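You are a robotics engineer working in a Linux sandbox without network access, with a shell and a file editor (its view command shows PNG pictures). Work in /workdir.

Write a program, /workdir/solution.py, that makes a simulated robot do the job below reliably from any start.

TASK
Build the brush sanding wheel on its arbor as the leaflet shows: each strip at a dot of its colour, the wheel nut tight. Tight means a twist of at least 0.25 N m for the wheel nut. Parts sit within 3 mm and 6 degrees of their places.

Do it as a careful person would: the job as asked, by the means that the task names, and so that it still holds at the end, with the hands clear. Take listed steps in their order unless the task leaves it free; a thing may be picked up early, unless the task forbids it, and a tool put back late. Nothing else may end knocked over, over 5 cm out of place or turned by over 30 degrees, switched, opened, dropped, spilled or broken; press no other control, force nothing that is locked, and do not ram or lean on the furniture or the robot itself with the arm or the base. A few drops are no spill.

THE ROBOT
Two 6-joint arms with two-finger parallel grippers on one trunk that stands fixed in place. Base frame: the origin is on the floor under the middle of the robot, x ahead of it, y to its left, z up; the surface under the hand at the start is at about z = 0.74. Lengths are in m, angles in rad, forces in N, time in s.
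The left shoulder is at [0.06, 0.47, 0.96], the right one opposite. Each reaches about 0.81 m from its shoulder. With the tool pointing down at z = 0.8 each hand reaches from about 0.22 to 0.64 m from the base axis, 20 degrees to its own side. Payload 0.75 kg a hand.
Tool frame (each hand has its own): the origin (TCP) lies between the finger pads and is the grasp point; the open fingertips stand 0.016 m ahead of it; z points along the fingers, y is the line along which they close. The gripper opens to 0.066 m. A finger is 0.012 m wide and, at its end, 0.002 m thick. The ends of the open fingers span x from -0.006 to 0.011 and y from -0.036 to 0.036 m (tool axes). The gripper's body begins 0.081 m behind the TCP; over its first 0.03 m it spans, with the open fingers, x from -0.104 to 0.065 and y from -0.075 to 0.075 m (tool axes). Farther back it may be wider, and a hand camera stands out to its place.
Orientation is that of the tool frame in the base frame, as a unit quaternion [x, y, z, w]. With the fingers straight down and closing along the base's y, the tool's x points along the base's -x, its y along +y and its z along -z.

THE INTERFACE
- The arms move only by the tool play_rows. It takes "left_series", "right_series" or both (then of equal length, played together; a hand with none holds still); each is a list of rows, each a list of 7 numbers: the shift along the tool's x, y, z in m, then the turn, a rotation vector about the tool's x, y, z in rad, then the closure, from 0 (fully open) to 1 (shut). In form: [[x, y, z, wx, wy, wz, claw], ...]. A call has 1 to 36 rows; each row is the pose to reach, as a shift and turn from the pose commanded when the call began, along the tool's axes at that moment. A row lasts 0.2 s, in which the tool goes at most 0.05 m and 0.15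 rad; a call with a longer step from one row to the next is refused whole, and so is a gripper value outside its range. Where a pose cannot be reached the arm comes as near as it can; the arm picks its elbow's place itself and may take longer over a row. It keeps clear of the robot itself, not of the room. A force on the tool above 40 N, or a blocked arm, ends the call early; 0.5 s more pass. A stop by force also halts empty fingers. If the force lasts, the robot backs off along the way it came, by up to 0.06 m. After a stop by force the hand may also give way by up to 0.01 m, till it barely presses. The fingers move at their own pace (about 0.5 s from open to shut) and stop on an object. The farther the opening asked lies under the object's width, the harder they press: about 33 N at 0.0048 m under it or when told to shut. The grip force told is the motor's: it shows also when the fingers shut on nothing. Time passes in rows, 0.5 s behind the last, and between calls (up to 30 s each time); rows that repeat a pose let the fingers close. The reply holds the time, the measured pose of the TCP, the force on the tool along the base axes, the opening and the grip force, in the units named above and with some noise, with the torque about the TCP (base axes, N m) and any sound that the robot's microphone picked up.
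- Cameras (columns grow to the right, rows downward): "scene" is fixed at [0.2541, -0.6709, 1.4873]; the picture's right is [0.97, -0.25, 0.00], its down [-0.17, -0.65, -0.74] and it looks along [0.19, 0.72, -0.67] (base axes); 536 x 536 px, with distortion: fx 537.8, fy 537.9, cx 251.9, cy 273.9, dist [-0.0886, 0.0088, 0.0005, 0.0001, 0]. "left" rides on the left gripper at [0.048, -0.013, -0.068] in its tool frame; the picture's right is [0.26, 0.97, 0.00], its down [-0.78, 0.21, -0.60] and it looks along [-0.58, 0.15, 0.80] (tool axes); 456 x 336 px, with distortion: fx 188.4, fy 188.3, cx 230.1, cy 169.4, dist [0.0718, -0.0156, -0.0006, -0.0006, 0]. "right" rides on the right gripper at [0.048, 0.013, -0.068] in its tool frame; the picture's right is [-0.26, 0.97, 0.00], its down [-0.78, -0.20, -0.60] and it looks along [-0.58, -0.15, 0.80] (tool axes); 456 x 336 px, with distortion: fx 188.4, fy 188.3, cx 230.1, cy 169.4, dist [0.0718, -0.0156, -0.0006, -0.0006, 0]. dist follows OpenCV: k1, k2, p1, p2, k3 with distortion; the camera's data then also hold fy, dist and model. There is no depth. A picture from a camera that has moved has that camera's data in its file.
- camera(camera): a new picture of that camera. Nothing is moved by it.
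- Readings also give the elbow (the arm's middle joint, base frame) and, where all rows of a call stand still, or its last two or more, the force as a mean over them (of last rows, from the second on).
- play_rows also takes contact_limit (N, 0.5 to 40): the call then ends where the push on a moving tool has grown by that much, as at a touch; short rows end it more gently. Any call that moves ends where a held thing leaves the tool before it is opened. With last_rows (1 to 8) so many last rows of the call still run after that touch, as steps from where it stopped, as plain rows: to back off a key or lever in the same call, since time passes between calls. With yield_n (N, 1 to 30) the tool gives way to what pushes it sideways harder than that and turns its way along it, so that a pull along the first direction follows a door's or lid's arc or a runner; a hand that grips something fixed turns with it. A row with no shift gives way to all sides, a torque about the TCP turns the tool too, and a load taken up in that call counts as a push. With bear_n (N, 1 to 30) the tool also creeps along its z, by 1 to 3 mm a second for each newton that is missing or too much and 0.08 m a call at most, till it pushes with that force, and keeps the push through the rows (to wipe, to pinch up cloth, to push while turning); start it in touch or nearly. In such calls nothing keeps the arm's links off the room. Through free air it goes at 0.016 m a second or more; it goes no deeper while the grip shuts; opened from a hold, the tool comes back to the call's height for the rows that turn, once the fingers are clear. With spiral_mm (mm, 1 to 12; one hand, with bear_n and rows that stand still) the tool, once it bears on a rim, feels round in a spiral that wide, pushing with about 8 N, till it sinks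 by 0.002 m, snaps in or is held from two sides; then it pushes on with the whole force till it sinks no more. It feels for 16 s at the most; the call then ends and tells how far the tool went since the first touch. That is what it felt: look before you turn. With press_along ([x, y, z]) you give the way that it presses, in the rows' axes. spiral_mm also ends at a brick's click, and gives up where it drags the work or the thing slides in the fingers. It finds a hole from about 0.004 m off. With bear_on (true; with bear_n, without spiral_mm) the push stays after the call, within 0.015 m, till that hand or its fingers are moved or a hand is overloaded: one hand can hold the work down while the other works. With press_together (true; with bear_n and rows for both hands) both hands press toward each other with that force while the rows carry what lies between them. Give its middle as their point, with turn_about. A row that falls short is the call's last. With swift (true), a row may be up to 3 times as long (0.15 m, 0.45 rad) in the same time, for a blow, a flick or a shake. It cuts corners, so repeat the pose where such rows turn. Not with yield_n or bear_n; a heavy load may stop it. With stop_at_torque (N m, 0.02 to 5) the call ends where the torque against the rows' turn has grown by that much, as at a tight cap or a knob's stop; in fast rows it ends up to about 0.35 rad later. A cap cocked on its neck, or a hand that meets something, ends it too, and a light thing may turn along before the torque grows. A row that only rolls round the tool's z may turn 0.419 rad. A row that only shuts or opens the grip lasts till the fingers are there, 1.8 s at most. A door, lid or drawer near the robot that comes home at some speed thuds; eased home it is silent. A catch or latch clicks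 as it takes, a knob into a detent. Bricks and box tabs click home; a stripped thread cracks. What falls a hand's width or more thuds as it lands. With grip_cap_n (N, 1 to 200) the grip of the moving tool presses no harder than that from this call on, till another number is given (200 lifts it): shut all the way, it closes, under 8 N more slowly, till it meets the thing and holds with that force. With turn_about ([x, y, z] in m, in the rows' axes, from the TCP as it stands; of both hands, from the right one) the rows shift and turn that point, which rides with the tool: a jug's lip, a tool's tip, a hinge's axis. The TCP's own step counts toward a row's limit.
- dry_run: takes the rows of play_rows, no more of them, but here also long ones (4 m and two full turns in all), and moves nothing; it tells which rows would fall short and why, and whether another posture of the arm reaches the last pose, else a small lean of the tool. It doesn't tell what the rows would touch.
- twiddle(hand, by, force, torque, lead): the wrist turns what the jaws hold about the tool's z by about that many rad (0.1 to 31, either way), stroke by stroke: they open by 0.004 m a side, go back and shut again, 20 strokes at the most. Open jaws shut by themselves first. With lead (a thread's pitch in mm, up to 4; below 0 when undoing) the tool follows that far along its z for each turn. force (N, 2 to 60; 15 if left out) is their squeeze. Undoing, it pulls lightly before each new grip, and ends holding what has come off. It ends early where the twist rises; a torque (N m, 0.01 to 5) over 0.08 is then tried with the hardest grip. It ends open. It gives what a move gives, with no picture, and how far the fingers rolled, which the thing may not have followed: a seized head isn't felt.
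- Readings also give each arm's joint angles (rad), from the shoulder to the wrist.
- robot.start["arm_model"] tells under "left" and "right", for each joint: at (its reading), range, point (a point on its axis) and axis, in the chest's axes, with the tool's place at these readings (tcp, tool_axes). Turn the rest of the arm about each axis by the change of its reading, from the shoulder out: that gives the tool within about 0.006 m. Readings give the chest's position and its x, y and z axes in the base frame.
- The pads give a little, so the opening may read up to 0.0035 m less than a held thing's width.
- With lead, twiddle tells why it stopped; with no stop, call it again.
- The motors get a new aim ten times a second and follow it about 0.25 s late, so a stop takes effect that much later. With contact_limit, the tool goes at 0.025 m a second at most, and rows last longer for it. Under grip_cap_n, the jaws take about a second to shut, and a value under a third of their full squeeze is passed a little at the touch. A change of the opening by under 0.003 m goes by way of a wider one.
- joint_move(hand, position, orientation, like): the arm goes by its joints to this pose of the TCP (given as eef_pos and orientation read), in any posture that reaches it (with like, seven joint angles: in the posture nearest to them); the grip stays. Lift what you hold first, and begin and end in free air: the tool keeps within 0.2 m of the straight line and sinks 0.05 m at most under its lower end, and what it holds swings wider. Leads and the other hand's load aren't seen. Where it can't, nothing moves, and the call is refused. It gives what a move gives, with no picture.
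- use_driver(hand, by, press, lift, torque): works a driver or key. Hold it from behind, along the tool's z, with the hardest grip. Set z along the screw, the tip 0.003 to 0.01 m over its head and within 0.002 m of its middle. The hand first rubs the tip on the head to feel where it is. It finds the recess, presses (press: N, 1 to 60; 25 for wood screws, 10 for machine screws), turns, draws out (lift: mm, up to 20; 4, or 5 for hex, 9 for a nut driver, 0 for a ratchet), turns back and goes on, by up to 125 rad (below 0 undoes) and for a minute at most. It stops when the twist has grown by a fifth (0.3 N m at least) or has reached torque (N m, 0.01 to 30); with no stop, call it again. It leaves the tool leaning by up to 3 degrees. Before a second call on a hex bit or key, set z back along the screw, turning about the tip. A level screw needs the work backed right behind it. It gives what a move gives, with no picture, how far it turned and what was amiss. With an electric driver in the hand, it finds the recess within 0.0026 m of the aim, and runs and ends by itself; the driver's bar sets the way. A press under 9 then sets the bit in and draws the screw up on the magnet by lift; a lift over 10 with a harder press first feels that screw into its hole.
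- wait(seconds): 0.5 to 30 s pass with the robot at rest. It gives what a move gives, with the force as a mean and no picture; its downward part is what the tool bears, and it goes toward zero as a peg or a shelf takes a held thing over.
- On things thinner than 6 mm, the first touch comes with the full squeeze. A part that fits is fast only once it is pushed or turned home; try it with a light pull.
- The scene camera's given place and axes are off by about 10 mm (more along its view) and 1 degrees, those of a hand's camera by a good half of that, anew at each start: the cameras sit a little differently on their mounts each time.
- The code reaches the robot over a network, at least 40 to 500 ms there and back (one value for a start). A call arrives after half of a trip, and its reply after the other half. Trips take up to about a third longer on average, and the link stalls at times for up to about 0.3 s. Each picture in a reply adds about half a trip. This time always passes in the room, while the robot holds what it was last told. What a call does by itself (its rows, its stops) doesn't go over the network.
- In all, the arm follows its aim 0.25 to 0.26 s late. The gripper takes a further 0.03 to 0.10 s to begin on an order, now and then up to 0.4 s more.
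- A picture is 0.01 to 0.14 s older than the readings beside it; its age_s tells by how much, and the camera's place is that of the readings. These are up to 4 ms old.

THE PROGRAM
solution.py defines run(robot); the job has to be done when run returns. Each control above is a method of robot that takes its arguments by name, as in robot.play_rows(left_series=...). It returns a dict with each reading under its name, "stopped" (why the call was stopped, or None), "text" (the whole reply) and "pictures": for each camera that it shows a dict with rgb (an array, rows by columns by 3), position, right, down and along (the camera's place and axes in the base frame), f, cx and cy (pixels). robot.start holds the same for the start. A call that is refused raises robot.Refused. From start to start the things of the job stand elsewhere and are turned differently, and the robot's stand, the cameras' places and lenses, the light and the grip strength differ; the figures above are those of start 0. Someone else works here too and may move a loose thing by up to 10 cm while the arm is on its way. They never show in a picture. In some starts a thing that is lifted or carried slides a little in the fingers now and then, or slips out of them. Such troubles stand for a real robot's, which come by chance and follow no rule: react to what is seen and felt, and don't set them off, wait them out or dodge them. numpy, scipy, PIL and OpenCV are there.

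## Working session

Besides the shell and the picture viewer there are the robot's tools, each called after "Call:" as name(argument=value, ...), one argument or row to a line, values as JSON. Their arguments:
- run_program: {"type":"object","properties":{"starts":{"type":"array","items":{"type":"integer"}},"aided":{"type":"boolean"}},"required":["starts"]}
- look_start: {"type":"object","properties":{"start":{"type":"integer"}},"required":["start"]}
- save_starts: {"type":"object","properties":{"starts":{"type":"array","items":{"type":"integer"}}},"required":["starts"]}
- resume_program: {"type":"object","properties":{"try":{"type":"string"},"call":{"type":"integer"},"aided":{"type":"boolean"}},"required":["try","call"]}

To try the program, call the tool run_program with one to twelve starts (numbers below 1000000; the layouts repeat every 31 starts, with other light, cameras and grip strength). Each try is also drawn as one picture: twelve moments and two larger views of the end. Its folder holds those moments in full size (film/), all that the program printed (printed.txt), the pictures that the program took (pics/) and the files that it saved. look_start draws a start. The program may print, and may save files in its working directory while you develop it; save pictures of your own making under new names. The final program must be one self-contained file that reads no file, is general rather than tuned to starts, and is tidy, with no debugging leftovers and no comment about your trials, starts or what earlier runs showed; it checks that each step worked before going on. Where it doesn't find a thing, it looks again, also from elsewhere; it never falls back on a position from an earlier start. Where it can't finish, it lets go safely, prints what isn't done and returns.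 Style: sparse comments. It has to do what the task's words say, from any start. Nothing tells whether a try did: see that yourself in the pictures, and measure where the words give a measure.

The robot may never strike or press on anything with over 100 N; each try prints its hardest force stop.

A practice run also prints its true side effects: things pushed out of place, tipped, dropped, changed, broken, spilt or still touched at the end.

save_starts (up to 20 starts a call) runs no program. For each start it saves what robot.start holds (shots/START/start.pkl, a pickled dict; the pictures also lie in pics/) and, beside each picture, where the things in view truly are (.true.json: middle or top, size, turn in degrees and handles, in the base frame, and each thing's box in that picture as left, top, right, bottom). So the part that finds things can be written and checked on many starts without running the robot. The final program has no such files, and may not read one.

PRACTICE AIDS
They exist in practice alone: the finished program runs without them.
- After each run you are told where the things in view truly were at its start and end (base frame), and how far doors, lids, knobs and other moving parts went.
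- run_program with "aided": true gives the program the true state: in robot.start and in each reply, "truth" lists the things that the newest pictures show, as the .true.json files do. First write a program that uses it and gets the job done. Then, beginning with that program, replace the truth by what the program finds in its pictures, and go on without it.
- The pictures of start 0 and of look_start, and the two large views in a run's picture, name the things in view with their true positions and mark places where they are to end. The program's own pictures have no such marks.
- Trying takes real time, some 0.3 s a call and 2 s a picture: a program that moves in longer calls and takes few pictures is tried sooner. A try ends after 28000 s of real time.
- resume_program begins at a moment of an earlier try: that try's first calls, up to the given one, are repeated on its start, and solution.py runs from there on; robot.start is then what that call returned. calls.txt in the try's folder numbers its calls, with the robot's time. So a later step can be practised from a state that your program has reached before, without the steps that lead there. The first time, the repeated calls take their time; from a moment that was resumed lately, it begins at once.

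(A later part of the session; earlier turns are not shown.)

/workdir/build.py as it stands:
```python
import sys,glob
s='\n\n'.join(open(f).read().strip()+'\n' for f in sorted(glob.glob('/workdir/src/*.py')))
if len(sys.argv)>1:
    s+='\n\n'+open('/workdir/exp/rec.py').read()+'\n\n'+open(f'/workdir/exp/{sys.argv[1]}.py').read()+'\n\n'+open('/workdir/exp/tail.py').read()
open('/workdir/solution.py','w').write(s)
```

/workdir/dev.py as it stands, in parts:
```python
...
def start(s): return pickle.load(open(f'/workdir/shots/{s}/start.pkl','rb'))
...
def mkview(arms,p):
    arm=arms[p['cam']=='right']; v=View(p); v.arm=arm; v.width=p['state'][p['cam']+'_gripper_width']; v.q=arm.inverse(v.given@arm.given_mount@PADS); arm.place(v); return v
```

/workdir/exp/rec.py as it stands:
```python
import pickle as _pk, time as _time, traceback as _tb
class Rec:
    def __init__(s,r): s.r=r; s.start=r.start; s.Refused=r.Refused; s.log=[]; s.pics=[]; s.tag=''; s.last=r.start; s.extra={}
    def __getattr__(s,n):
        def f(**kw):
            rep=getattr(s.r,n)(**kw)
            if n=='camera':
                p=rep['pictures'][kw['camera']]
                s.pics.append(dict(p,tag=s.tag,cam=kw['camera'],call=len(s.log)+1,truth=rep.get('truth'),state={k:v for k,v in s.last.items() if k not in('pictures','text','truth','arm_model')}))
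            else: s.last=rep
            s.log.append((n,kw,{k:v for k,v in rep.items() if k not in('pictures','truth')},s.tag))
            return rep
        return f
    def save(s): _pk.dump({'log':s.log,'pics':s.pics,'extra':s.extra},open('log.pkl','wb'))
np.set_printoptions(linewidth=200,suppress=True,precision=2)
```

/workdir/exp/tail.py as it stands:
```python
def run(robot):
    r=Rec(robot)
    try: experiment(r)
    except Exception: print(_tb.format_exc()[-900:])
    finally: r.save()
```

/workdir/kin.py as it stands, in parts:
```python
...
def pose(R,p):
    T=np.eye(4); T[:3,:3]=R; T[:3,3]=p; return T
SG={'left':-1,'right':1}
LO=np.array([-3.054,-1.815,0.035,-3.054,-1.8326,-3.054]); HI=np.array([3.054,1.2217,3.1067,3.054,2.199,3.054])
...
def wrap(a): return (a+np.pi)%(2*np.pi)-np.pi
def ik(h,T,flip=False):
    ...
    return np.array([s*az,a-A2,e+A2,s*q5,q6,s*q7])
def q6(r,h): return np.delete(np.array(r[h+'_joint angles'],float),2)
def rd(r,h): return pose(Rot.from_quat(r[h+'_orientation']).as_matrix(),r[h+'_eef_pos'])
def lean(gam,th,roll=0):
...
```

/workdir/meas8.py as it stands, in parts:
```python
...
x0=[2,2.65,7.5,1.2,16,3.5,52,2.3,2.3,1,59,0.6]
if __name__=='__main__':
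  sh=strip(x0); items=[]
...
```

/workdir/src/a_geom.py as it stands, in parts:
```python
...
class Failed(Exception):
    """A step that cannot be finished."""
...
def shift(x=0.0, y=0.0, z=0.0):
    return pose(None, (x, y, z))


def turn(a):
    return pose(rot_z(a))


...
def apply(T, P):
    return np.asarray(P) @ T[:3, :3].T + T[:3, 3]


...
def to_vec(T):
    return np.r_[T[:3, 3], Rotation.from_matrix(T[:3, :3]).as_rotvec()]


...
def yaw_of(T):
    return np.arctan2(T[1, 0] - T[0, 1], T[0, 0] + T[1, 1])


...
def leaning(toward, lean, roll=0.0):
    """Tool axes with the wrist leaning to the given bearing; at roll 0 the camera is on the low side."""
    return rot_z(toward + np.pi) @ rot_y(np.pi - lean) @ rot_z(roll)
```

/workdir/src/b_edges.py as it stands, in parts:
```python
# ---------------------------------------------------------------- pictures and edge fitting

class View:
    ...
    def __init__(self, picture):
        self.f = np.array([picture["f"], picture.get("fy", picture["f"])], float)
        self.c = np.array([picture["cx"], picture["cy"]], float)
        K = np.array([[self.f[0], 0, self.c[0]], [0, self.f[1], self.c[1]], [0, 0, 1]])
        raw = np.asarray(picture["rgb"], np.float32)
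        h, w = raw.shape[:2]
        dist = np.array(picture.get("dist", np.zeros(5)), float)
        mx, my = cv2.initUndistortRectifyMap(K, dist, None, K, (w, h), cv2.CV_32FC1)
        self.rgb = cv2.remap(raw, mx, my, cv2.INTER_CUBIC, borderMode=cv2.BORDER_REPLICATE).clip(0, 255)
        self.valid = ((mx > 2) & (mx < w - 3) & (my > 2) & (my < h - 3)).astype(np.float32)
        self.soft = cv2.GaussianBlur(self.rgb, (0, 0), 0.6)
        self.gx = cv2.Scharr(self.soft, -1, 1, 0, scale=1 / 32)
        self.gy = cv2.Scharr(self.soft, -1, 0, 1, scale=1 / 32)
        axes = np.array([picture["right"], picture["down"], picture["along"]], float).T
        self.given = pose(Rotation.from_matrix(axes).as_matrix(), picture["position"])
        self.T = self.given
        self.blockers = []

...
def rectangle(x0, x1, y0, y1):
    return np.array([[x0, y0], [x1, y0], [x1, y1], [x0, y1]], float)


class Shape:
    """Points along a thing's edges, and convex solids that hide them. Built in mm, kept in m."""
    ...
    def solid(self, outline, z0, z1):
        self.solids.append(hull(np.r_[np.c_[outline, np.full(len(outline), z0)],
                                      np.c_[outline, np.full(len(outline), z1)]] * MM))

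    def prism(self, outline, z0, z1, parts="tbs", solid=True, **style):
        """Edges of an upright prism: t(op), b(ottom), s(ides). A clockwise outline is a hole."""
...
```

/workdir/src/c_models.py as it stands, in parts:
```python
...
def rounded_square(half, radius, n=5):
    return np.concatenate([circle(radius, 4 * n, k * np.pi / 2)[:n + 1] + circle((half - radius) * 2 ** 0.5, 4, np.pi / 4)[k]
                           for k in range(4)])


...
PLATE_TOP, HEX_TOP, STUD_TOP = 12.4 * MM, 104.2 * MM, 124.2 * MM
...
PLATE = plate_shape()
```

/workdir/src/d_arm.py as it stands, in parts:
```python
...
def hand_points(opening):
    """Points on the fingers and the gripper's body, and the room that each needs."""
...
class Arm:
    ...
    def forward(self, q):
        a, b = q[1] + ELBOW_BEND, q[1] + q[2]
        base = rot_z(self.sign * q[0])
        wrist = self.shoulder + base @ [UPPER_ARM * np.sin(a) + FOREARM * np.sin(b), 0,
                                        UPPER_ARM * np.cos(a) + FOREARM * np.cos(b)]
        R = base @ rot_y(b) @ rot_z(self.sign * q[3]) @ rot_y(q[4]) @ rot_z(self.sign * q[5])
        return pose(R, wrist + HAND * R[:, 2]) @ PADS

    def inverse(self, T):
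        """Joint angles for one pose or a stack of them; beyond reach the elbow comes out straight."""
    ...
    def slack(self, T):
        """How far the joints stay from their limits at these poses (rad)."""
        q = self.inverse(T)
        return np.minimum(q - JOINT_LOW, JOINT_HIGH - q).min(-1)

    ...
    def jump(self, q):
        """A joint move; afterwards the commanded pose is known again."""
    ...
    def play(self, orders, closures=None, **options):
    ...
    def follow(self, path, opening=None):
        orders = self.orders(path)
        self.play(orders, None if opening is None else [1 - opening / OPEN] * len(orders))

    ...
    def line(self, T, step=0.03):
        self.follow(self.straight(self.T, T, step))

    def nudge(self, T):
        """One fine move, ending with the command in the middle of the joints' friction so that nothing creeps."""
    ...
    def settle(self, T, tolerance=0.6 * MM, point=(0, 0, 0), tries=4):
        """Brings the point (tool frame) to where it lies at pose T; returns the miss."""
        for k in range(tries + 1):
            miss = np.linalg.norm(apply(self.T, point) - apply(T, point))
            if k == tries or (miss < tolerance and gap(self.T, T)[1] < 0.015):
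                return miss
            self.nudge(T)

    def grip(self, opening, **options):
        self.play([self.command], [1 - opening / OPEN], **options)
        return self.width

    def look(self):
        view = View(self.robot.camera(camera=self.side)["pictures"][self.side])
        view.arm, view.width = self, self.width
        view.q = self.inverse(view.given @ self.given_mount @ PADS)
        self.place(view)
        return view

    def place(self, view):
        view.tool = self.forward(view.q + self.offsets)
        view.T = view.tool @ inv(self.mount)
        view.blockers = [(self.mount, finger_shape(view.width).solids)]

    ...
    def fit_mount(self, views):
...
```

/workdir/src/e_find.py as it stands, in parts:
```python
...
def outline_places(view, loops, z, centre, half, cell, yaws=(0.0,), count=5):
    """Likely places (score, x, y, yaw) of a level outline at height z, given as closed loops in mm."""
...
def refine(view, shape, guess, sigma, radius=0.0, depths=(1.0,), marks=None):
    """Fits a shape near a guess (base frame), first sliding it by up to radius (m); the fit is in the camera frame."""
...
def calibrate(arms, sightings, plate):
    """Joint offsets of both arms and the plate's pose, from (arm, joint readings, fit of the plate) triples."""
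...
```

View /workdir/v/a.png

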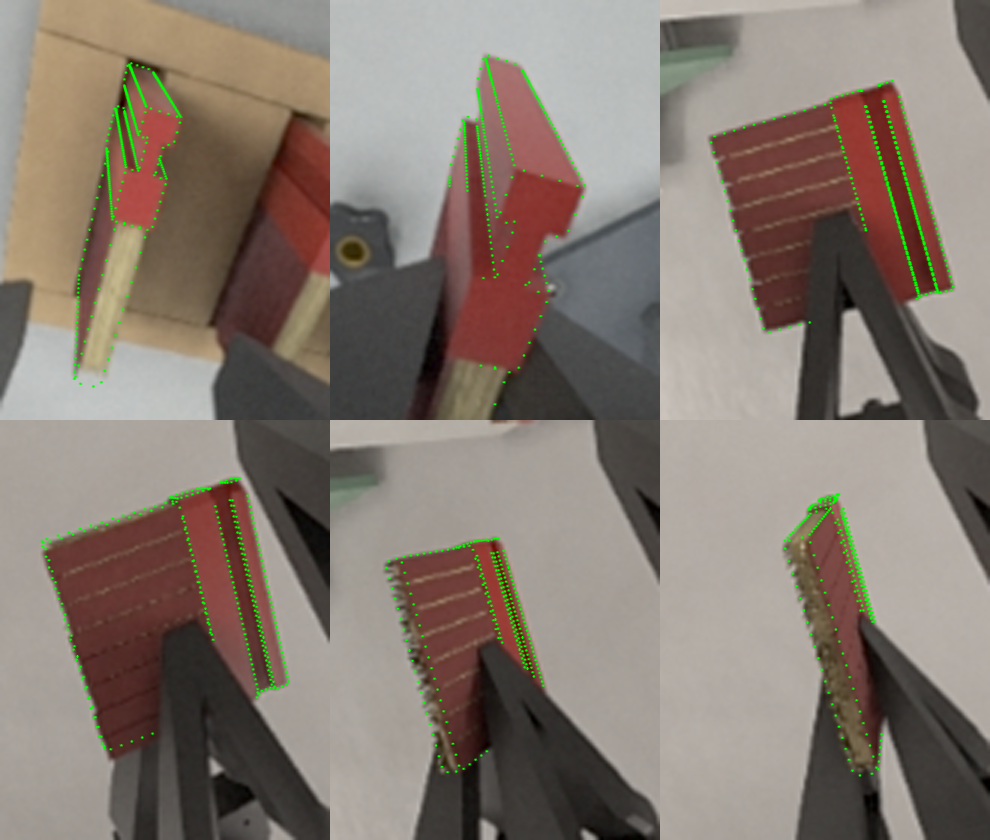

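```bash
cd /workdir && cat > t.py <<'E'
import json,glob,collections,numpy as np
N=collections.defaultdict(list)
for f in glob.glob('shots/*/pics/*.true.json'):
    d=json.load(open(f)); d=d if isinstance(d,list) else d.get('things',d)
    for t in d: N[t['name']].append(t)
for k,v in N.items(): print(k,len(v),v[0])
E
python3 t.py; tail -c 1500 runs/009_start14/printed.txt; ls runs/009_start14
```

```text
spacer collar 93 {'name': 'spacer collar', 'centre': [0.436, 0.086, 0.748], 'size': [0.036, 0.036, 0.016], 'yaw': 128.0, 'tilt': 0, 'foot_top_z': [0.74, 0.756], 'box': [227, 312, 238, 323]}
flange 183 {'name': 'flange', 'centre': [0.598, 0.266, 0.745], 'size': [0.058, 0.058, 0.01], 'yaw': -62.0, 'tilt': 0, 'foot_top_z': [0.74, 0.75]}
slotted hub 93 {'name': 'slotted hub', 'centre': [0.442, 0.448, 0.77], 'size': [0.058, 0.058, 0.06], 'yaw': -59.0, 'tilt': 0, 'foot_top_z': [0.74, 0.8], 'box': [149, 229, 170, 258]}
coarse brush strip 555 {'name': 'coarse brush strip', 'centre': [0.328, 0.179, 0.778], 'size': [0.054, 0.007, 0.06], 'yaw': -60.0, 'tilt': 1, 'foot_top_z': [0.747, 0.808], 'box': [170, 297, 190, 317]}
fine brush strip 558 {'name': 'fine brush strip', 'centre': [0.509, -0.315, 0.778], 'size': [0.054, 0.007, 0.06], 'yaw': -85.0, 'tilt': 1, 'foot_top_z': [0.747, 0.808], 'box': [353, 376, 375, 403]}
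wheel nut 6 {'name': 'wheel nut', 'centre': [0.349, -0.17, 0.752], 'size': [0.044, 0.046, 0.024], 'yaw': 155.0, 'tilt': 0, 'foot_top_z': [0.74, 0.764], 'box': [209, 374, 220, 391]}
0.0056
calls.txt
film
film.png
log.pkl
pics
printed.txt
solution.py
```

```bash
cd /workdir && cat >> src/c_models.py <<'E'


def strip_shape():
    """Origin under the bead, x toward the brush."""
    bead, neck, holder = rectangle(-2.1, 2.1, -2.85, 2.85), rectangle(2.1, 7.5, -1.35, 1.35), rectangle(7.5, 16.5, -3.55, 3.55)
    profile = np.array([bead[0], bead[1], neck[0], neck[1], *holder, neck[2], neck[3], bead[2], bead[3]])
    s = Shape(2).prism(profile, 4, 60, "ts", solid=False).prism(holder, 0, 60, "b")
    s.prism(bead * 0.9, 0, 4, "b")
    s.solid(bead, 4, 60)
    s.solid(neck, 0, 60)
    s.spacing = 3
    return s.prism(rectangle(16.5, 52.5, -2.6, 2.6), 1, 59.4, weight=0.6)


STRIP = strip_shape()
E
cat > src/f_cell.py <<'E'
# ---------------------------------------------------------------- moving among things

class Block:
    """An obstacle: a rounded rectangle in its frame's xy plane, filled between two heights."""

    def __init__(self, T, top, radius=0.0, half=(0.0, 0.0), bottom=-1.0):
        self.T, self.top, self.radius, self.half, self.bottom = T, top, radius, np.array(half), bottom

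    def distance(self, P):
        L = apply(inv(self.T), P)
        beside = np.abs(L[..., :2]) - self.half
        side = np.linalg.norm(np.maximum(beside, 0), axis=-1) + np.minimum(beside.max(-1), 0) - self.radius
        over = np.maximum(L[..., 2] - self.top, self.bottom - L[..., 2])
        return np.where((side > 0) & (over > 0), np.hypot(side, over), np.maximum(side, over))


def room(points, margins, poses, blocks):
    """For each pose, the least distance of the points from the table and the blocks."""
    P = np.einsum("nij,kj->nki", poses[:, :3, :3], points) + poses[:, None, :3, 3]
    least = P[..., 2] - TABLE
    for block in blocks:
        near = block.distance(poses[:, :3, 3]) < 0.22
        if near.any():
            least[near] = np.minimum(least[near], block.distance(P[near]))
    return (least - margins).min(1)


def joint_path(waypoints):
    path = []
    for a, b in zip(waypoints, waypoints[1:]):
        n = int(np.linalg.norm((b - a) / [0.075, 0.075, 0.11, 0.13, 0.13, 0.14])) + 1
        if np.abs(b - a).max() > 1e-6:
            path += [a + (b - a) * k / n for k in range(1, n + 1)]
    return path


class Cell:
    """Both arms and what stands on the table."""

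    def __init__(self, robot):
        self.robot = robot
        self.arms = [Arm(robot, "left"), Arm(robot, "right")]
        self.fixed = [Block(shift(z=TABLE), 0.14, half=(2, 2)), Block(shift(0.92, 0, TABLE), 0.29, half=(0.28, 1))]
        self.things = []
        self.working = None

    def blocks(self, *ignored):
        return self.fixed + [b for thing in self.things if thing not in ignored and thing.T is not None for b in thing.blocks()]

    @staticmethod
    def rest_angles(arm):
        return arm.inverse(pose(leaning(np.pi, 0), (0.3, -0.52 * arm.sign, 1.0)))

    def begin(self):
        for arm in self.arms[::-1]:
            arm.jump(self.rest_angles(arm))

    def park(self):
        if self.working:
            self.travel(self.working, self.working.forward(self.rest_angles(self.working)))
            self.working = None

    def travel(self, arm, T, opening=None):
        """Takes the hand to T by its joints, over whatever is in the way."""
        if self.working is not arm:
            self.park()
            self.working = arm
        points, margins = hand_points(max(arm.width, opening or 0))
        if arm.load:
            carried = apply(arm.load.held, arm.load.kind.points)
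            points, margins = np.r_[points, carried], np.r_[margins, np.zeros(len(carried))]
        a, b, blocks, best = arm.q, arm.inverse(T), self.blocks(arm.load), None
        for first, second in sorted(itertools.product((0, 0.06, 0.14, 0.25, 0.4), repeat=2), key=sum):
            path = joint_path([a, a - [0, first, 0, 0, 0, 0], b - [0, second, 0, 0, 0, 0], b]) or [b]
            poses = np.array([arm.forward(q) for q in [a] + [q for p, r in zip([a] + path, path) for q in ((p + r) / 2, r)]])
            free = room(points, margins, poses, blocks)
            ends = [free[k] + 0.25 * np.linalg.norm(poses[:, :3, 3] - poses[k, :3, 3], axis=1) for k in (0, -1)]
            lack = (np.minimum(np.minimum(*ends) - 2 * MM, 0.025) - free).max()
            if best is None or lack < best[0] - 2 * MM:
                best = lack, path
            if lack <= 0:
                break
        arm.follow(best[1], opening)

    def viewpoint(self, target, distance, arms=None, bearing=None, slant=0.2):
        """An arm and a pose from which its camera sees the target, as nearly as can be from the bearing and slant."""
        options = []
        for arm in arms or self.arms:
            home = np.arctan2(*(arm.shoulder - target)[1::-1])
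            grid = list(itertools.product(home + np.arange(-80, 81, 16) * DEG, np.arange(-0.5, 1.15, 0.1)))
            poses = np.array([arm.aim(target, toward, lean, distance) for toward, lean in grid])
            towards, leans = np.array(grid).T
            free = room(*hand_points(OPEN), poses, self.blocks())
            cost = 2 * np.abs(leans + 0.28 - slant) + 0.5 * np.abs(wrap(towards - (home if bearing is None else bearing)))
            cost += 0.3 * (arm is not self.working) + 1000 * np.maximum(0.03 - free, 0) + 1000 * (arm.slack(poses) < 0.04)
            options.append((cost.min(), arm.side, arm, poses[cost.argmin()]))
        cost, _, arm, T = min(options)
        return (arm, T) if cost < 12 else (None, None)

    def look_at(self, target, distance, arms=None, bearing=None, slant=0.2):
        for more in (0, 0.04, 0.08, 0.14, 0.2):
            arm, T = self.viewpoint(np.asarray(target, float), distance + more, arms, bearing, slant)
            if arm:
                self.travel(arm, T, None if arm.load else OPEN)
                return arm.look()
        raise Failed("no way to look at a place")

    def survey(self):
        """Looks over the table, finds the arbor's plate, and calibrates both arms on it."""
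        views = []
        for arm in self.arms:
            for x, y in ((0.33, 0.42), (0.52, 0.42), (0.68, 0.36), (0.6, 0.2), (0.52, 0.04), (0.42, 0.22), (0.33, 0.06)):
                views.append(self.look_at((x, 0.03 - y * arm.sign, TABLE), 0.3, [arm], np.pi))
            arm.fit_mount([view for view in views if view.arm is arm])
        loose, outline = [0.03] * 3 + [0.08] * 3, [rounded_square(60, 12.5)]
        found = []
        for view in views:
            for _, x, y, yaw in outline_places(view, outline, TABLE + PLATE_TOP, (0.5, 0.03), (0.3, 0.4), 0.004, np.arange(-40, 45, 10) * DEG, 2):
                fit = refine(view, PLATE, shift(x, y, TABLE) @ turn(yaw), loose, 0.008, (0.96, 1, 1.04))
                found.append((fit.score * min(fit.count, 250), view.T @ fit.T))
        self.plate = max(found, key=lambda f: f[0])[1]
        self.plate = shift(*self.plate[:2, 3], TABLE) @ turn(wrap(yaw_of(self.plate), np.pi / 2))
        close = []
        for arm in self.arms[::-1]:
            home = np.arctan2(*(arm.shoulder - self.plate[:3, 3])[1::-1])
            for swing, slant in ((-1.1, 1.0), (-0.5, 0.5), (0.1, 1.0), (0.6, 0.5), (1.1, 1.0)):
                close.append(self.look_at(self.plate[:3, 3] + 0.03 * UP, 0.22, [arm], home + swing, slant))
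        for radius, sigma in ((0.03, loose), (0.005, [0.01] * 3 + [0.02] * 3), (0.003, [0.01] * 3 + [0.02] * 3)):
            fits = [(view, refine(view, PLATE, self.plate, sigma, radius, (0.96, 1, 1.04))) for view in close + views]
            self.sightings = [(view.arm, view.q, fit) for view, fit in fits if fit.score > 0.6 and fit.count > 150]
            self.plate, misses = calibrate(self.arms, self.sightings, self.plate)
            for view in close + views:
                view.arm.place(view)
        for arm in self.arms:
            if sum(a is arm and miss < 3 for (a, _, _), miss in zip(self.sightings, misses)) < 3:
                raise Failed(f"the {arm.side} camera does not find the arbor's plate")
        self.misses = misses
        return close + views
E
cat > exp/e1.py <<'E'
class Kind: pass
class Th:
    def __init__(s,T,bl): s.T=T; s.bl=bl
    def blocks(s): return s.bl
def upright(T): return shift(*T[:3,3])@turn(yaw_of(T))
def gB(side,th): return pose(leaning(side*np.pi/2,th),(0.025,0,0.051))@shift(z=-0.007)
def gA(out,th): return pose(leaning(0 if out else np.pi,th),(0.012,0,0.052))@shift(z=-0.007)
def see(r,arm,guess,sig,tag,rad=0.008):
    r.tag=tag; v=arm.look(); f=refine(v,STRIP,guess,sig,rad,(0.94,0.97,1,1.03,1.06)); r.extra.setdefault('strip',[]).append((len(r.pics)-1,inv(v.T)@guess,f.T))
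    print(tag,round(f.score,2),f.count,to_vec(inv(guess)@v.T@f.T)*1000); return v,v.T@f.T
def experiment(r):
    c=Cell(r); r.tag='survey'; c.begin(); c.survey(); c.park()
    print(c.plate[:3,3]*1000,yaw_of(c.plate),c.misses,[a.offsets*1000 for a in c.arms],r.last['t'])
    r.extra.update(plate=c.plate,offsets=[a.offsets for a in c.arms],mounts=[a.mount for a in c.arms])
    tr=r.start['truth']; P=c.plate
    c.fixed=[Block(P,PLATE_TOP+.005,.012,(.048,.048)),Block(P,STUD_TOP,0.01),Block(shift(P[0,3]+0.42,0.05,TABLE),0.29,half=(0.28,0.2))]
    c.fixed+=[Block(shift(*t['centre'][:2],0),t['foot_top_z'][1],0.03) for t in tr if 'strip' not in t['name']]
    c.fixed+=[Block(shift(*t['centre'][:2],0)@turn(t['yaw']*DEG),0.808,0.0,(0.027,0.003)) for t in tr if 'strip' in t['name']]
    spots=[(x,y) for x in (0.36,0.33,0.39,0.42) for y in np.arange(-0.15,0.2,0.02)]
    for arm,name in zip(c.arms,('coarse','fine')):
        spot=max(spots,key=lambda p:min(min(b.distance(np.array([*p,0.75])) for b in c.fixed),0.09)-0.05*abs(p[1]+0.08*arm.sign))
        t=min((t for t in tr if name in t['name']),key=lambda t:t['centre'][0])
        S=shift(*t['centre'][:2],0.748)@turn(t['yaw']*DEG)@shift(-0.025)
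        for b,sl in ((np.pi,0.9),(np.pi+0.9*arm.sign,0.5)):
            a,T=c.viewpoint(apply(S,[0.025,0,0.04]),0.14,[arm],b,sl)
            if a: c.travel(arm,T); see(r,arm,S,[.01,.01,.002,.03,.02,.05],'rack')
        G=next(g for g in (gB(-1,th) for th in (0.6,0.5,0.7,0.4,0.3,0.2,0.8)) if arm.slack(S@g)>0.05 and arm.slack(S@g@shift(z=-0.04))>0.05)
        c.travel(arm,S@G@shift(z=-0.04)); v,S=see(r,arm,S,[.01,.01,.002,.03,.02,.05],'pre'); S=upright(S)
        arm.line(S@G,0.012); print('settle',arm.settle(S@G)*1000); see(r,arm,S,[.003]*3+[.03]*3,'at',0.003)
        print('width',arm.grip(0)); see(r,arm,S,[.003]*3+[.05]*3,'shut',0.003)
        arm.line(shift(z=0.035)@S@G,0.008); v,H=see(r,arm,arm.T@inv(G),[.003]*3+[.08]*3,'up',0.004); H=inv(v.tool)@H; print(arm.width)
        if arm.width<0.04: continue
        home=np.arctan2(arm.shoulder[1]-spot[1],arm.shoulder[0]-spot[0])
        S=shift(*spot,TABLE)@turn(home+np.pi/2+0.5*arm.sign)@shift(-0.025)
        arm.line(shift(z=0.05)@arm.T)
        c.travel(arm,shift(z=0.04)@S@inv(H)); v,H=see(r,arm,arm.T@H,[.003]*3+[.08]*3,'carried',0.004); H=inv(v.tool)@H
        for n,(G,w) in enumerate(((gB(-1,1.05),OPEN),(gA(False,0.5),0.024),(None,0))):
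            arm.line(shift(z=0.004)@S@inv(H),0.012); print('settle',arm.settle(shift(z=0.002)@S@inv(H))*1000)
            arm.nudge(shift(z=-0.002)@S@inv(H)); print('down',to_vec(inv(S)@arm.T@H)*1000)
            w0=arm.width; arm.play([arm.command]*3,[1-min(w0+d,OPEN)/OPEN for d in (0.004,0.008,0.014)])
            see(r,arm,S,[.003]*3+[.05]*3,'let',0.003)
            arm.line(arm.T@shift(z=-0.045),0.012); v,S=see(r,arm,S,[.01,.01,.002,.03,.02,.05],'stands'); S=upright(S)
            print([t for t in r.pics[-1]['truth'] if 'strip' in t['name'] and np.hypot(*(np.array(t['centre'][:2])-spot))<0.06])
            if G is None: break
            if arm.slack(S@G)<0 or arm.slack(S@G@shift(z=-0.04))<0: print('unreachable',n); G=gB(-1,0.4); w=OPEN
            arm.line(shift(z=0.04)@arm.T)
            c.travel(arm,shift(z=0.04)@S@G@shift(z=-0.04),w); arm.line(S@G@shift(z=-0.04)); v,S=see(r,arm,S,[.01,.01,.002,.03,.02,.05],'pre'); S=upright(S)
            arm.line(S@G,0.012); print('settle',arm.settle(S@G)*1000); print('width',arm.grip(0))
            arm.line(shift(z=0.035)@S@G,0.008); v,H=see(r,arm,arm.T@inv(G),[.003]*3+[.08]*3,'up',0.004); H=inv(v.tool)@H
            S[2,3]=TABLE
        c.fixed.append(Block(S,0.06,0.05))
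        arm.line(shift(z=0.05)@arm.T)
    c.park()
E
cat > mock.py <<'E'
import sys,os,pickle,runpy,json
from kin import *
class Mock:
    class Refused(Exception): pass
    def __init__(s,n):
        s.start=pickle.load(open(f'/workdir/shots/{n}/start.pkl','rb')); s.T={h:rd(s.start,h) for h in SG}; s.q={h:q6(s.start,h) for h in SG}; s.c={h:0 for h in SG}; s.t=0
        s.start['truth']=json.load(open(f'/workdir/shots/{n}/pics/000_scene.true.json'))
        s.X={}
        for h in SG:
            p=s.start['pictures'][h]; s.X[h]=np.linalg.inv(s.T[h])@pose(np.array([p['right'],p['down'],p['along']]).T,p['position'])
    def rep(s):
        r={k:v for k,v in s.start.items() if k!='arm_model'}; r['text']=''; r['t']=s.t
        for h in SG:
            r[h+'_eef_pos']=s.T[h][:3,3].tolist(); r[h+'_orientation']=Rot.from_matrix(s.T[h][:3,:3]).as_quat().tolist(); r[h+'_joint angles']=np.insert(s.q[h],2,0).tolist(); r[h+'_gripper_width']=0.066*(1-s.c[h])
        return r
    def set(s,h,T,like=None):
        like=s.q[h] if like is None else like
        q=min((ik(h,T,f) for f in (0,1)),key=lambda q:np.abs(q-like).sum())
        if (q<LO).any() or (q>HI).any(): print('LIMIT',h,q.round(2))
        s.T[h]=T; s.q[h]=q
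    def joint_move(s,hand,position,orientation,like=None):
        s.set(hand,pose(Rot.from_quat(orientation).as_matrix(),position),None if like is None else np.delete(like,2)); return s.rep()
    def play_rows(s,**kw):
        for h in SG:
            R=kw.get(h+'_series')
            if R:
                assert len(R)<=36; T0=s.T[h]; p=np.zeros(6); s.t+=0.2*len(R)+0.7
                for r in R:
                    r=np.array(r); assert 0<=r[6]<=1 and np.linalg.norm(r[:3]-p[:3])<=0.05 and (Rot.from_rotvec(p[3:]).inv()*Rot.from_rotvec(r[3:6])).magnitude()<=0.15,(r,p); p=r[:6]
                    s.set(h,T0@pose(Rot.from_rotvec(r[3:6]).as_matrix(),r[:3])); s.c[h]=r[6]
        return s.rep()
    def camera(s,camera):
        p=dict(s.start['pictures'][camera]); C=s.T[camera]@s.X[camera]
        p.update(position=C[:3,3],right=C[:3,0],down=C[:3,1],along=C[:3,2]); print('look',camera,s.T[camera][:3,3].round(3),s.T[camera][:3,2].round(2),s.q[camera].round(2),round(s.t))
        return {'pictures':{camera:p},'truth':s.start['truth']}
    def wait(s,seconds): return s.rep()
if __name__=='__main__':
    m=Mock(int(sys.argv[1])); f=runpy.run_path('/workdir/solution.py')['run']; os.chdir('/tmp'); f(m)
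E
python3 build.py e1 && time python3 mock.py 14
```

```text
look left [0.32 0.43 0.96] [-0.09  0.   -1.  ] [ 0.13 -0.2   2.13  0.01  1.31  0.06] 2
look left [0.49 0.44 0.97] [ 0.02  0.   -1.  ] [ 0.08  0.26  1.54 -0.    1.32  0.03] 4
look left [0.59 0.38 0.99] [ 0.22 -0.03 -0.97] [ 0.17  0.48  1.13 -0.01  1.31  0.04] 6
look left [0.5  0.23 0.95] [ 0.32 -0.06 -0.94] [ 0.55  0.34  1.5  -0.14  1.    0.47] 8
look left [0.46 0.06 0.96] [ 0.11 -0.03 -0.99] [ 0.81  0.81  0.64 -0.06  1.6   0.65] 12
look left [0.41 0.23 0.97] [-0.08 -0.02 -1.  ] [0.57 0.28 1.5  0.06 1.42 0.57] 14
look left [0.32 0.07 0.97] [-0.09 -0.01 -1.  ] [0.96 0.46 1.23 0.08 1.5  0.84] 16
look right [ 0.32 -0.37  0.97] [-0.08  0.01 -1.  ] [ 0.33 -0.15  2.06  0.04  1.31  0.31] 24
look right [ 0.49 -0.37  0.97] [ 0.02  0.   -1.  ] [ 0.22  0.31  1.47 -0.    1.34  0.34] 27
look right [ 0.59 -0.3   0.99] [ 0.22 -0.01 -0.98] [ 0.33  0.58  0.96 -0.08  1.4   0.39] 29
look right [ 0.51 -0.15  0.96] [ 0.32  0.01 -0.95] [ 0.7   0.52  1.19 -0.22  1.18  0.81] 31
look right [ 0.44 -0.01  0.96] [ 0.2   0.06 -0.98] [ 0.92  0.87  0.55 -0.12  1.55  0.68] 33
look right [ 0.41 -0.17  0.97] [-0.08  0.01 -1.  ] [0.68 0.39 1.31 0.06 1.49 0.57] 36
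look right [ 0.32 -0.01  0.97] [-0.09  0.03 -1.  ] [1.02 0.67 0.86 0.09 1.63 1.12] 39
look right [ 0.59 -0.12  0.94] [ 0.57 -0.05 -0.82] [ 0.71  0.75  0.95 -0.5   1.04  0.98] 41
look right [ 0.58 -0.12  0.94] [ 0.57 -0.05 -0.82] [ 0.72  0.75  0.95 -0.49  1.05  0.99] 42
look right [ 0.59 -0.12  0.94] [ 0.57 -0.06 -0.82] [ 0.71  0.75  0.95 -0.5   1.05  0.98] 43
look right [ 0.58 -0.12  0.94] [ 0.57 -0.05 -0.82] [ 0.72  0.75  0.95 -0.49  1.05  0.99] 44
look right [ 0.59 -0.12  0.94] [ 0.57 -0.06 -0.82] [ 0.71  0.75  0.95 -0.5   1.05  0.98] 44
look left [ 0.55 -0.01  0.96] [ 0.49 -0.45 -0.75] [ 0.79  0.77  0.86 -0.04  0.78  0.06] 55
look left [ 0.54 -0.01  0.96] [ 0.48 -0.44 -0.76] [ 0.79  0.77  0.88 -0.03  0.79  0.06] 56
look left [ 0.54 -0.01  0.96] [ 0.48 -0.45 -0.75] [ 0.79  0.77  0.87 -0.04  0.78  0.06] 57
look left [ 0.54 -0.01  0.96] [ 0.48 -0.44 -0.76] [ 0.79  0.77  0.88 -0.03  0.79  0.06] 58
look left [ 0.5  -0.06  0.94] [ 0.64 -0.33 -0.69] [ 0.98  0.82  0.92 -0.55  0.74  0.8 ] 60
Traceback (most recent call last):
  File "/workdir/solution.py", line 906, in run
    try: experiment(r)
         ~~~~~~~~~~^^^
  File "/workdir/solution.py", line 860, in experiment
    c=Cell(r); r.tag='survey'; c.begin(); c.survey(); c.park()
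                                          ~~~~~~~~^^
  File "/workdir/solution.py", line 827, in survey
    raise Failed(f"the {arm.side} camera does not find the arbor's plate")
<run_path>.Failed: the left camera does not find the arbor's plate

real	0m6.816s
user	0m6.547s
sys	0m0.279s
```

```bash
cd /workdir && python3 - <<'E'
p='/workdir/src/f_cell.py'; s=open(p).read()
s=s.replace('''        close = []
        for arm in self.arms[::-1]:''','''        self.fixed = [Block(shift(z=TABLE), 0.075, half=(2, 2)), Block(self.plate, STUD_TOP + 0.01, 0.03), self.fixed[1]]
        close = []
        for arm in self.arms[::-1]:''')
open(p,'w').write(s)
E
python3 build.py e1
```

```text
(no output)
```

Call:
run_program(
  starts=[14,0,12],
  aided=true,
)

```text
start 14: the program ran to its end; ended at 392 s after 210 calls; force stops 0; side effects: none; picture: runs/010_start14/film.png
truly, at the start (base frame, m): spacer collar middle [0.426, -0.017, 0.748], turned -178.0 degrees; flange middle [0.547, 0.143, 0.745], turned -2.0 degrees; flange middle [0.544, -0.169, 0.745], turned 51.0 degrees; slotted hub middle [0.428, 0.137, 0.77], turned 146.0 degrees; coarse brush strip middle [0.429, 0.312, 0.778], turned -79.0 degrees; coarse brush strip middle [0.469, 0.32, 0.778], turned -79.0 degrees; coarse brush strip middle [0.508, 0.327, 0.778], turned -79.0 degrees; coarse brush strip middle [0.547, 0.335, 0.778], turned -79.0 degrees; coarse brush strip middle [0.586, 0.343, 0.778], turned -79.0 degrees; coarse brush strip middle [0.625, 0.351, 0.778], turned -79.0 degrees; fine brush strip middle [0.345, -0.299, 0.778], turned -82.0 degrees; fine brush strip middle [0.384, -0.294, 0.778], turned -82.0 degrees; fine brush strip middle [0.424, -0.289,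 0.778], turned -82.0 degrees; fine brush strip middle [0.463, -0.283, 0.778], turned -82.0 degrees; fine brush strip middle [0.503, -0.278, 0.778], turned -82.0 degrees; fine brush strip middle [0.543, -0.273, 0.778], turned -82.0 degrees
truly, at the end (base frame, m): spacer collar middle [0.426, -0.017, 0.748], turned -178.0 degrees; flange middle [0.547, 0.143, 0.745], turned -2.0 degrees; flange middle [0.544, -0.169, 0.745], turned 51.0 degrees; slotted hub middle [0.428, 0.137, 0.77], turned 146.0 degrees; coarse brush strip middle [0.319, 0.068, 0.77], turned -174.0 degrees; coarse brush strip middle [0.469, 0.32, 0.778], turned -79.0 degrees; coarse brush strip middle [0.508, 0.327, 0.778], turned -79.0 degrees; coarse brush strip middle [0.547, 0.335, 0.778], turned -79.0 degrees; coarse brush strip middle [0.586, 0.343, 0.778], turned -79.0 degrees; coarse brush strip middle [0.626, 0.351, 0.778], turned -79.0 degrees; fine brush strip middle [0.327, -0.088, 0.77], turned -7.0 degrees; fine brush strip middle [0.383, -0.294, 0.778], turned -82.0 degrees; fine brush strip middle [0.423, -0.289, 0.778], turned -82.0 degrees; fine brush strip middle [0.463, -0.283, 0.778], turned -82.0 degrees; fine brush strip middle [0.502, -0.278, 0.778], turned -82.0 degrees; fine brush strip middle [0.542, -0.273, 0.778], turned -82.0 degrees
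  32.93 -4.68]
settle 0.32675099100486743
down [ 1.19  0.92 -1.45  1.4  -0.74 -4.81]
let 0.61 212 [  2.92  -0.73   0.35  12.69  30.08 -46.81]
stands 0.8 250 [ 2.06  0.09 -0.87 14.02 26.45 24.07]
[{'name': 'coarse brush strip', 'centre': [0.32, 0.067, 0.77], 'size': [0.054, 0.007, 0.06], 'yaw': -174.0, 'tilt': 1, 'foot_top_z': [0.739, 0.8]}]
pre 0.89 266 [ -0.32  -0.38   1.02   5.    -1.74 -82.2 ]
settle 2.505470131127739
width 0.0063
up 0.87 118 [ -0.57  -0.71   2.67  17.18  -7.81 -25.61]
settle 0.5722078758400901
down [-0.16  1.04  0.54 -0.12 -4.46  4.42]
let 0.83 238 [  1.08  -1.31   0.61   6.47 -12.39  12.11]
stands 0.76 240 [  0.03  -1.25   2.14   5.71 -13.97  16.1 ]
[{'name': 'coarse brush strip', 'centre': [0.319, 0.068, 0.77], 'size': [0.054, 0.007, 0.06], 'yaw': -174.0, 'tilt': 1, 'foot_top_z': [0.739, 0.8]}]
rack 0.66 258 [ -1.12   2.1    0.9  -28.07  19.72 -29.85]
rack 0.56 278 [  0.32   5.8   -0.51  -7.87  13.46 -12.47]
pre 0.71 401 [ -1.54   6.21   0.66  18.23  22.99 -14.73]
settle 1.2906254874978693
at 0.73 400 [ 0.01  0.43 -0.45 19.42 26.22 -9.21]
width 0.0535
shut 0.72 389 [-1.46  0.68 -0.15 29.72 28.3  -1.72]
up 0.91 391 [-1.06  0.52 -0.95 29.88 22.12 -6.67]
0.0535
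carried 0.87 304 [-0.54  0.48 -0.02  9.71 -0.81 -8.76]
settle 3.2914117151698536
down [ 2.55  1.35  0.86  4.22 -2.74 -7.71]
let 0.92 400 [ 1.74  0.8   1.66 40.48 22.73 -5.99]
stands 0.9 401 [ 2.14  0.46  1.59 25.09 20.6  -8.76]
[{'name': 'fine brush strip', 'centre': [0.325, -0.09, 0.77], 'size': [0.054, 0.007, 0.06], 'yaw': -5.0, 'tilt': 1, 'foot_top_z': [0.739, 0.8]}]
pre 0.9 401 [ 0.22  2.02 -1.85 29.67 19.87  6.48]
settle 1.2073573920688192
width 0.0535
up 0.85 362 [-1.96 -2.15  0.35 32.78 23.22 28.81]
settle 0.48687543555837637
down [ 1.22  2.88 -0.04  4.43 -3.16  0.01]
let 0.91 368 [ 0.98  2.11  0.28 25.28 18.93 -3.18]
stands 0.9 401 [ 1.4   2.97 -0.3  12.64 20.45 -9.88]
[{'name': 'fine brush strip', 'centre': [0.327, -0.088, 0.77], 'size': [0.054, 0.007, 0.06], 'yaw': -7.0, 'tilt': 1, 'foot_top_z': [0.739, 0.8]}]
pre 0.0 0 [-4.23 -8.04  8.89  0.    0.    0.  ]
settle 215.533256482499
width 0.0
up 0.0 114 [-0.   -0.01 -0.    0.21 -0.06  0.01]
settle 323.2850943006481
down [-151.79 -182.45  186.78  519.35  643.36 1056.84]
let 0.0 0 [ -6.72 -14.83  17.27   0.     0.     0.  ]
stands 0.0 0 [  5.8  -21.58  15.73   0.     0.     0.  ]
[{'name': 'fine brush strip', 'centre': [0.327, -0.088, 0.77], 'size': [0.054, 0.007, 0.06], 'yaw': -7.0, 'tilt': 1, 'foot_top_z': [0.739, 0.8]}]

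start 0: the program ran to its end; ended at 289 s after 193 calls; force stops 0; side effects: bw fine1 is still touched; picture: runs/010_start0/film.png
truly, at the start (base frame, m): spacer collar middle [0.414, 0.178, 0.748], turned -41.0 degrees; flange middle [0.382, 0.094, 0.745], turned -7.0 degrees; flange middle [0.523, -0.059, 0.745], turned 138.0 degrees; slotted hub middle [0.527, 0.124, 0.77], turned -1.0 degrees; coarse brush strip middle [0.439, 0.338, 0.778], turned -80.0 degrees; coarse brush strip middle [0.478, 0.345, 0.778], turned -80.0 degrees; coarse brush strip middle [0.517, 0.352, 0.778], turned -80.0 degrees; coarse brush strip middle [0.557, 0.359, 0.778], turned -80.0 degrees; coarse brush strip middle [0.596, 0.366, 0.778], turned -80.0 degrees; coarse brush strip middle [0.636, 0.373, 0.778], turned -80.0 degrees; fine brush strip middle [0.313, -0.314, 0.778], turned -71.0 degrees; fine brush strip middle [0.35, -0.3, 0.778], turned -71.0 degrees; fine brush strip middle [0.388, -0.287, 0.778], turned -71.0 degrees; fine brush strip middle [0.426, -0.274, 0.778], turned -71.0 degrees; fine brush strip middle [0.463, -0.26, 0.778], turned -71.0 degrees; fine brush strip middle [0.501, -0.247, 0.778], turned -71.0 degrees
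truly, at the end (base frame, m): spacer collar middle [0.414, 0.178, 0.748], turned -41.0 degrees; flange middle [0.382, 0.094, 0.745], turned -7.0 degrees; flange middle [0.523, -0.059, 0.745], turned 138.0 degrees; slotted hub middle [0.527, 0.124, 0.77], turned -1.0 degrees; coarse brush strip middle [0.365, -0.033, 0.77], turned -176.0 degrees; coarse brush strip middle [0.478, 0.345, 0.778], turned -80.0 degrees; coarse brush strip middle [0.517, 0.352, 0.778], turned -80.0 degrees; coarse brush strip middle [0.557, 0.359, 0.778], turned -80.0 degrees; coarse brush strip middle [0.596, 0.366, 0.778], turned -80.0 degrees; coarse brush strip middle [0.635, 0.373, 0.778], turned -80.0 degrees; fine brush strip middle [0.329, -0.144, 0.77], turned -11.0 degrees; fine brush strip middle [0.353, -0.296, 0.779], turned -70.0 degrees; fine brush strip middle [0.388, -0.287, 0.778], turned -71.0 degrees; fine brush strip middle [0.426, -0.273, 0.778], turned -71.0 degrees; fine brush strip middle [0.464, -0.26, 0.778], turned -71.0 degrees; fine brush strip middle [0.501, -0.247, 0.778], turned -71.0 degrees
01  4.94 -4.74]
let 0.77 257 [-1.46  1.42  0.65  2.18 30.07 -0.35]
stands 0.8 261 [-1.38  0.72  1.31 -5.28 24.36  8.5 ]
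[{'name': 'coarse brush strip', 'centre': [0.365, -0.033, 0.77], 'size': [0.054, 0.007, 0.06], 'yaw': -176.0, 'tilt': 1, 'foot_top_z': [0.739, 0.8]}]
rack 0.55 278 [ 1.86 -0.02 -0.28 -4.86 23.64  1.26]
rack 0.56 278 [ 0.01  1.4  -1.7   0.44 31.6  28.69]
pre 0.84 375 [ 1.22  3.54  2.9  88.72 17.88  1.01]
settle 0.17537381025947102
at 0.73 400 [-0.09 -1.85  4.96 61.32 24.25  9.04]
width 0.0534
shut 0.73 390 [-0.68 -1.75  4.89 62.14 23.56 11.23]
up 0.88 393 [-0.66 -4.67 -0.36 16.91 17.01 -4.93]
0.0534
carried 0.88 392 [  0.64  -1.    -0.51 -19.52  -3.18  -0.35]
settle 0.9953763493731386
down [ 0.51  2.04  1.69  8.91 -4.02 -3.06]
let 0.88 373 [ 1.18  0.93  1.16 -7.65 20.33  2.5 ]
stands 0.9 314 [  1.48   1.85   1.08   3.42  18.38 -13.6 ]
[{'name': 'fine brush strip', 'centre': [0.33, -0.146, 0.77], 'size': [0.054, 0.007, 0.06], 'yaw': -11.0, 'tilt': 1, 'foot_top_z': [0.739, 0.8]}]
pre 0.91 400 [-0.88  1.5  -1.54  8.77 24.74 18.25]
settle 2.587249352510534
width 0.0536
up 0.89 361 [-0.92 -0.13  2.24 16.41 25.35 15.84]
settle 0.5998134529690248
down [ 1.13  1.15 -0.05  6.76 -2.79 -4.44]
let 0.92 370 [-1.63  1.08 -0.28 28.59 25.16 -2.44]
stands 0.9 400 [ -1.38   0.53  -0.59   1.55  25.46 -12.77]
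[{'name': 'fine brush strip', 'centre': [0.329, -0.145, 0.77], 'size': [0.054, 0.007, 0.06], 'yaw': -12.0, 'tilt': 1, 'foot_top_z': [0.739, 0.8]}]
pre 0.0 0 [-4.56 -8.41  9.15  0.    0.    0.  ]
settle 172.49001401309891
width 0.0
up 0.0 141 [-0.16 -0.69 -0.    6.24 -1.46 -1.25]
Traceback (most recent call last):
  File "solution.py", line 907, in run
    try: experiment(r)
         ~~~~~~~~~~^^^
  File "solution.py", line 887, in experiment
    arm.line(shift(z=0.004)@S@inv(H),0.012); print('settle',arm.settle(shift(z=0.002)@S@inv(H))*1000)
    ~~~~~~~~^^^^^^^^^^^^^^^^^^^^^^^^^^^^^^^
  File "solution.py", line 521, in line
    self.follow(self.straight(self.T, T, step))
    ~~~~~~~~~~~^^^^^^^^^^^^^^^^^^^^^^^^^^^^^^^^
  File "solution.py", line 513, in follow
    self.play(orders, None if opening is None else [1 - opening / OPEN] * len(orders))
    ~~~~~~~~~^^^^^^^^^^^^^^^^^^^^^^^^^^^^^^^^^^^^^^^^^^^^^^^^^^^^^^^^^^^^^^^^^^^^^^^^^
  File "solution.py", line 501, in play
    raise Stopped(self)
<run_path>.Stopped: right arm stopped: stopped in row 10 (right hand): the arm was blocked (hand on something outside); the commanded pose is now the measured one

start 12: the program ran to its end; ended at 291 s after 199 calls; force stops 0; side effects: none; picture: runs/010_start12/film.png
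truly, at the start (base frame, m): spacer collar middle [0.352, -0.061, 0.748], turned 75.0 degrees; flange middle [0.377, 0.025, 0.745], turned -63.0 degrees; flange middle [0.541, -0.076, 0.745], turned -6.0 degrees; slotted hub middle [0.502, 0.224, 0.77], turned 79.0 degrees; coarse brush strip middle [0.463, 0.337, 0.778], turned -94.0 degrees; coarse brush strip middle [0.502, 0.334, 0.778], turned -94.0 degrees; coarse brush strip middle [0.542, 0.331, 0.778], turned -94.0 degrees; coarse brush strip middle [0.582, 0.328, 0.778], turned -94.0 degrees; coarse brush strip middle [0.622, 0.325, 0.778], turned -94.0 degrees; coarse brush strip middle [0.662, 0.321, 0.778], turned -94.0 degrees; fine brush strip middle [0.521, -0.324, 0.778], turned -76.0 degrees; fine brush strip middle [0.56, -0.315, 0.778], turned -76.0 degrees; fine brush strip middle [0.599, -0.305, 0.778], turned -76.0 degrees; fine brush strip middle [0.638, -0.296, 0.778], turned -76.0 degrees; fine brush strip middle [0.676, -0.286, 0.778], turned -76.0 degrees; fine brush strip middle [0.715, -0.277, 0.778], turned -76.0 degrees
truly, at the end (base frame, m): spacer collar middle [0.352, -0.061, 0.748], turned 75.0 degrees; flange middle [0.377, 0.025, 0.745], turned -63.0 degrees; flange middle [0.541, -0.076, 0.745], turned -6.0 degrees; slotted hub middle [0.502, 0.224, 0.77], turned 79.0 degrees; coarse brush strip middle [0.354, 0.144, 0.77], turned -154.0 degrees; coarse brush strip middle [0.502, 0.334, 0.778], turned -94.0 degrees; coarse brush strip middle [0.542, 0.331, 0.778], turned -94.0 degrees; coarse brush strip middle [0.582, 0.328, 0.778], turned -94.0 degrees; coarse brush strip middle [0.622, 0.325, 0.778], turned -94.0 degrees; coarse brush strip middle [0.662, 0.322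, 0.778], turned -94.0 degrees; fine brush strip middle [0.416, -0.153, 0.77], turned -27.0 degrees; fine brush strip middle [0.559, -0.315, 0.778], turned -76.0 degrees; fine brush strip middle [0.598, -0.305, 0.778], turned -76.0 degrees; fine brush strip middle [0.637, -0.296, 0.778], turned -76.0 degrees; fine brush strip middle [0.675, -0.287, 0.778], turned -76.0 degrees; fine brush strip middle [0.714, -0.277, 0.778], turned -76.0 degrees
1.87 115.02]
settle 1.4297534918377819
down [-0.42 -0.26 -1.46 -1.36  4.17  4.27]
let 0.82 254 [ 0.07 -0.63 -0.33  2.94 27.82 32.79]
stands 0.82 314 [ 0.7  -1.56 -1.34 12.56 26.49 42.36]
[{'name': 'coarse brush strip', 'centre': [0.354, 0.152, 0.77], 'size': [0.054, 0.007, 0.06], 'yaw': -172.0, 'tilt': 1, 'foot_top_z': [0.739, 0.8]}]
pre 0.67 240 [ 2.15 -1.43 -2.54 10.6   0.91 46.23]
settle 1.4652856840125894
width 0.0065
up 0.79 104 [   0.42    0.18    3.8    45.58 -106.8   -54.09]
settle 0.636596904082258
down [-2.1   0.04  0.54  4.5  -0.52  4.12]
let 0.86 241 [ 1.04 -1.    1.52  7.84 -9.21 32.66]
stands 0.84 242 [ 1.35 -0.81  0.58  2.15  3.75 28.29]
[{'name': 'coarse brush strip', 'centre': [0.354, 0.144, 0.77], 'size': [0.054, 0.007, 0.06], 'yaw': -154.0, 'tilt': 1, 'foot_top_z': [0.739, 0.8]}]
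rack 0.68 267 [ -1.32   4.22   2.65  23.9  -21.26 -19.3 ]
rack 0.65 260 [-2.83  5.12  1.83 59.26 61.11 12.12]
pre 0.73 316 [-1.34  2.14  1.41 16.11 22.83 -9.42]
settle 1.3499755264592006
at 0.7 314 [-0.32 -0.    0.27 14.13 23.22 -2.74]
width 0.0536
shut 0.71 303 [-0.78 -0.65  0.08 18.94 22.2   2.78]
up 0.88 303 [-0.66 -1.87 -0.68 -7.15 18.38 11.06]
0.0536
carried 0.86 303 [ -0.84   0.15   0.09  19.85   1.68 -16.35]
settle 0.43643889273909303
down [ 0.38  0.15  0.6   3.19  3.65 -9.32]
let 0.88 400 [-0.02 -1.18  0.88 -5.5  20.48 10.37]
stands 0.91 401 [ 0.01 -1.23  0.62 -8.11 18.85 -0.88]
[{'name': 'fine brush strip', 'centre': [0.417, -0.151, 0.77], 'size': [0.054, 0.007, 0.06], 'yaw': -19.0, 'tilt': 1, 'foot_top_z': [0.739, 0.8]}]
pre 0.72 400 [ 0.42  1.87 -1.18  5.57 19.51 14.32]
settle 0.5211155318752784
width 0.0536
up 0.9 361 [-1.62 -1.14  0.43 -1.38 20.81 39.55]
settle 2.3228657132818875
down [ 0.18  0.66 -0.59  3.25 -0.96  3.47]
let 0.69 370 [ 0.18 -0.29 -0.31 -6.84 17.73 -2.93]
stands 0.76 400 [  0.36   1.51   8.56  -0.65  17.57 -38.1 ]
[{'name': 'fine brush strip', 'centre': [0.417, -0.151, 0.77], 'size': [0.054, 0.007, 0.06], 'yaw': -21.0, 'tilt': 1, 'foot_top_z': [0.739, 0.8]}]
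pre 0.8 239 [ -5.04   1.36  -1.91 -13.11 -31.73 -50.4 ]
settle 1.3706838858222572
width 0.0065
up 0.9 140 [ 0.43  0.91 -0.98 15.88 47.37 30.17]
settle 3.6038030494068254
down [  3.02   1.58   4.41   4.27 -11.14  -0.19]
let 0.76 236 [ -0.18   0.57   1.21   6.12  50.72 -41.02]
stands 0.87 235 [  3.3   -0.47   1.03  -6.97  -4.44 -70.92]
[{'name': 'fine brush strip', 'centre': [0.416, -0.153, 0.77], 'size': [0.054, 0.007, 0.06], 'yaw': -27.0, 'tilt': 1, 'foot_top_z': [0.739, 0.8]}]
```

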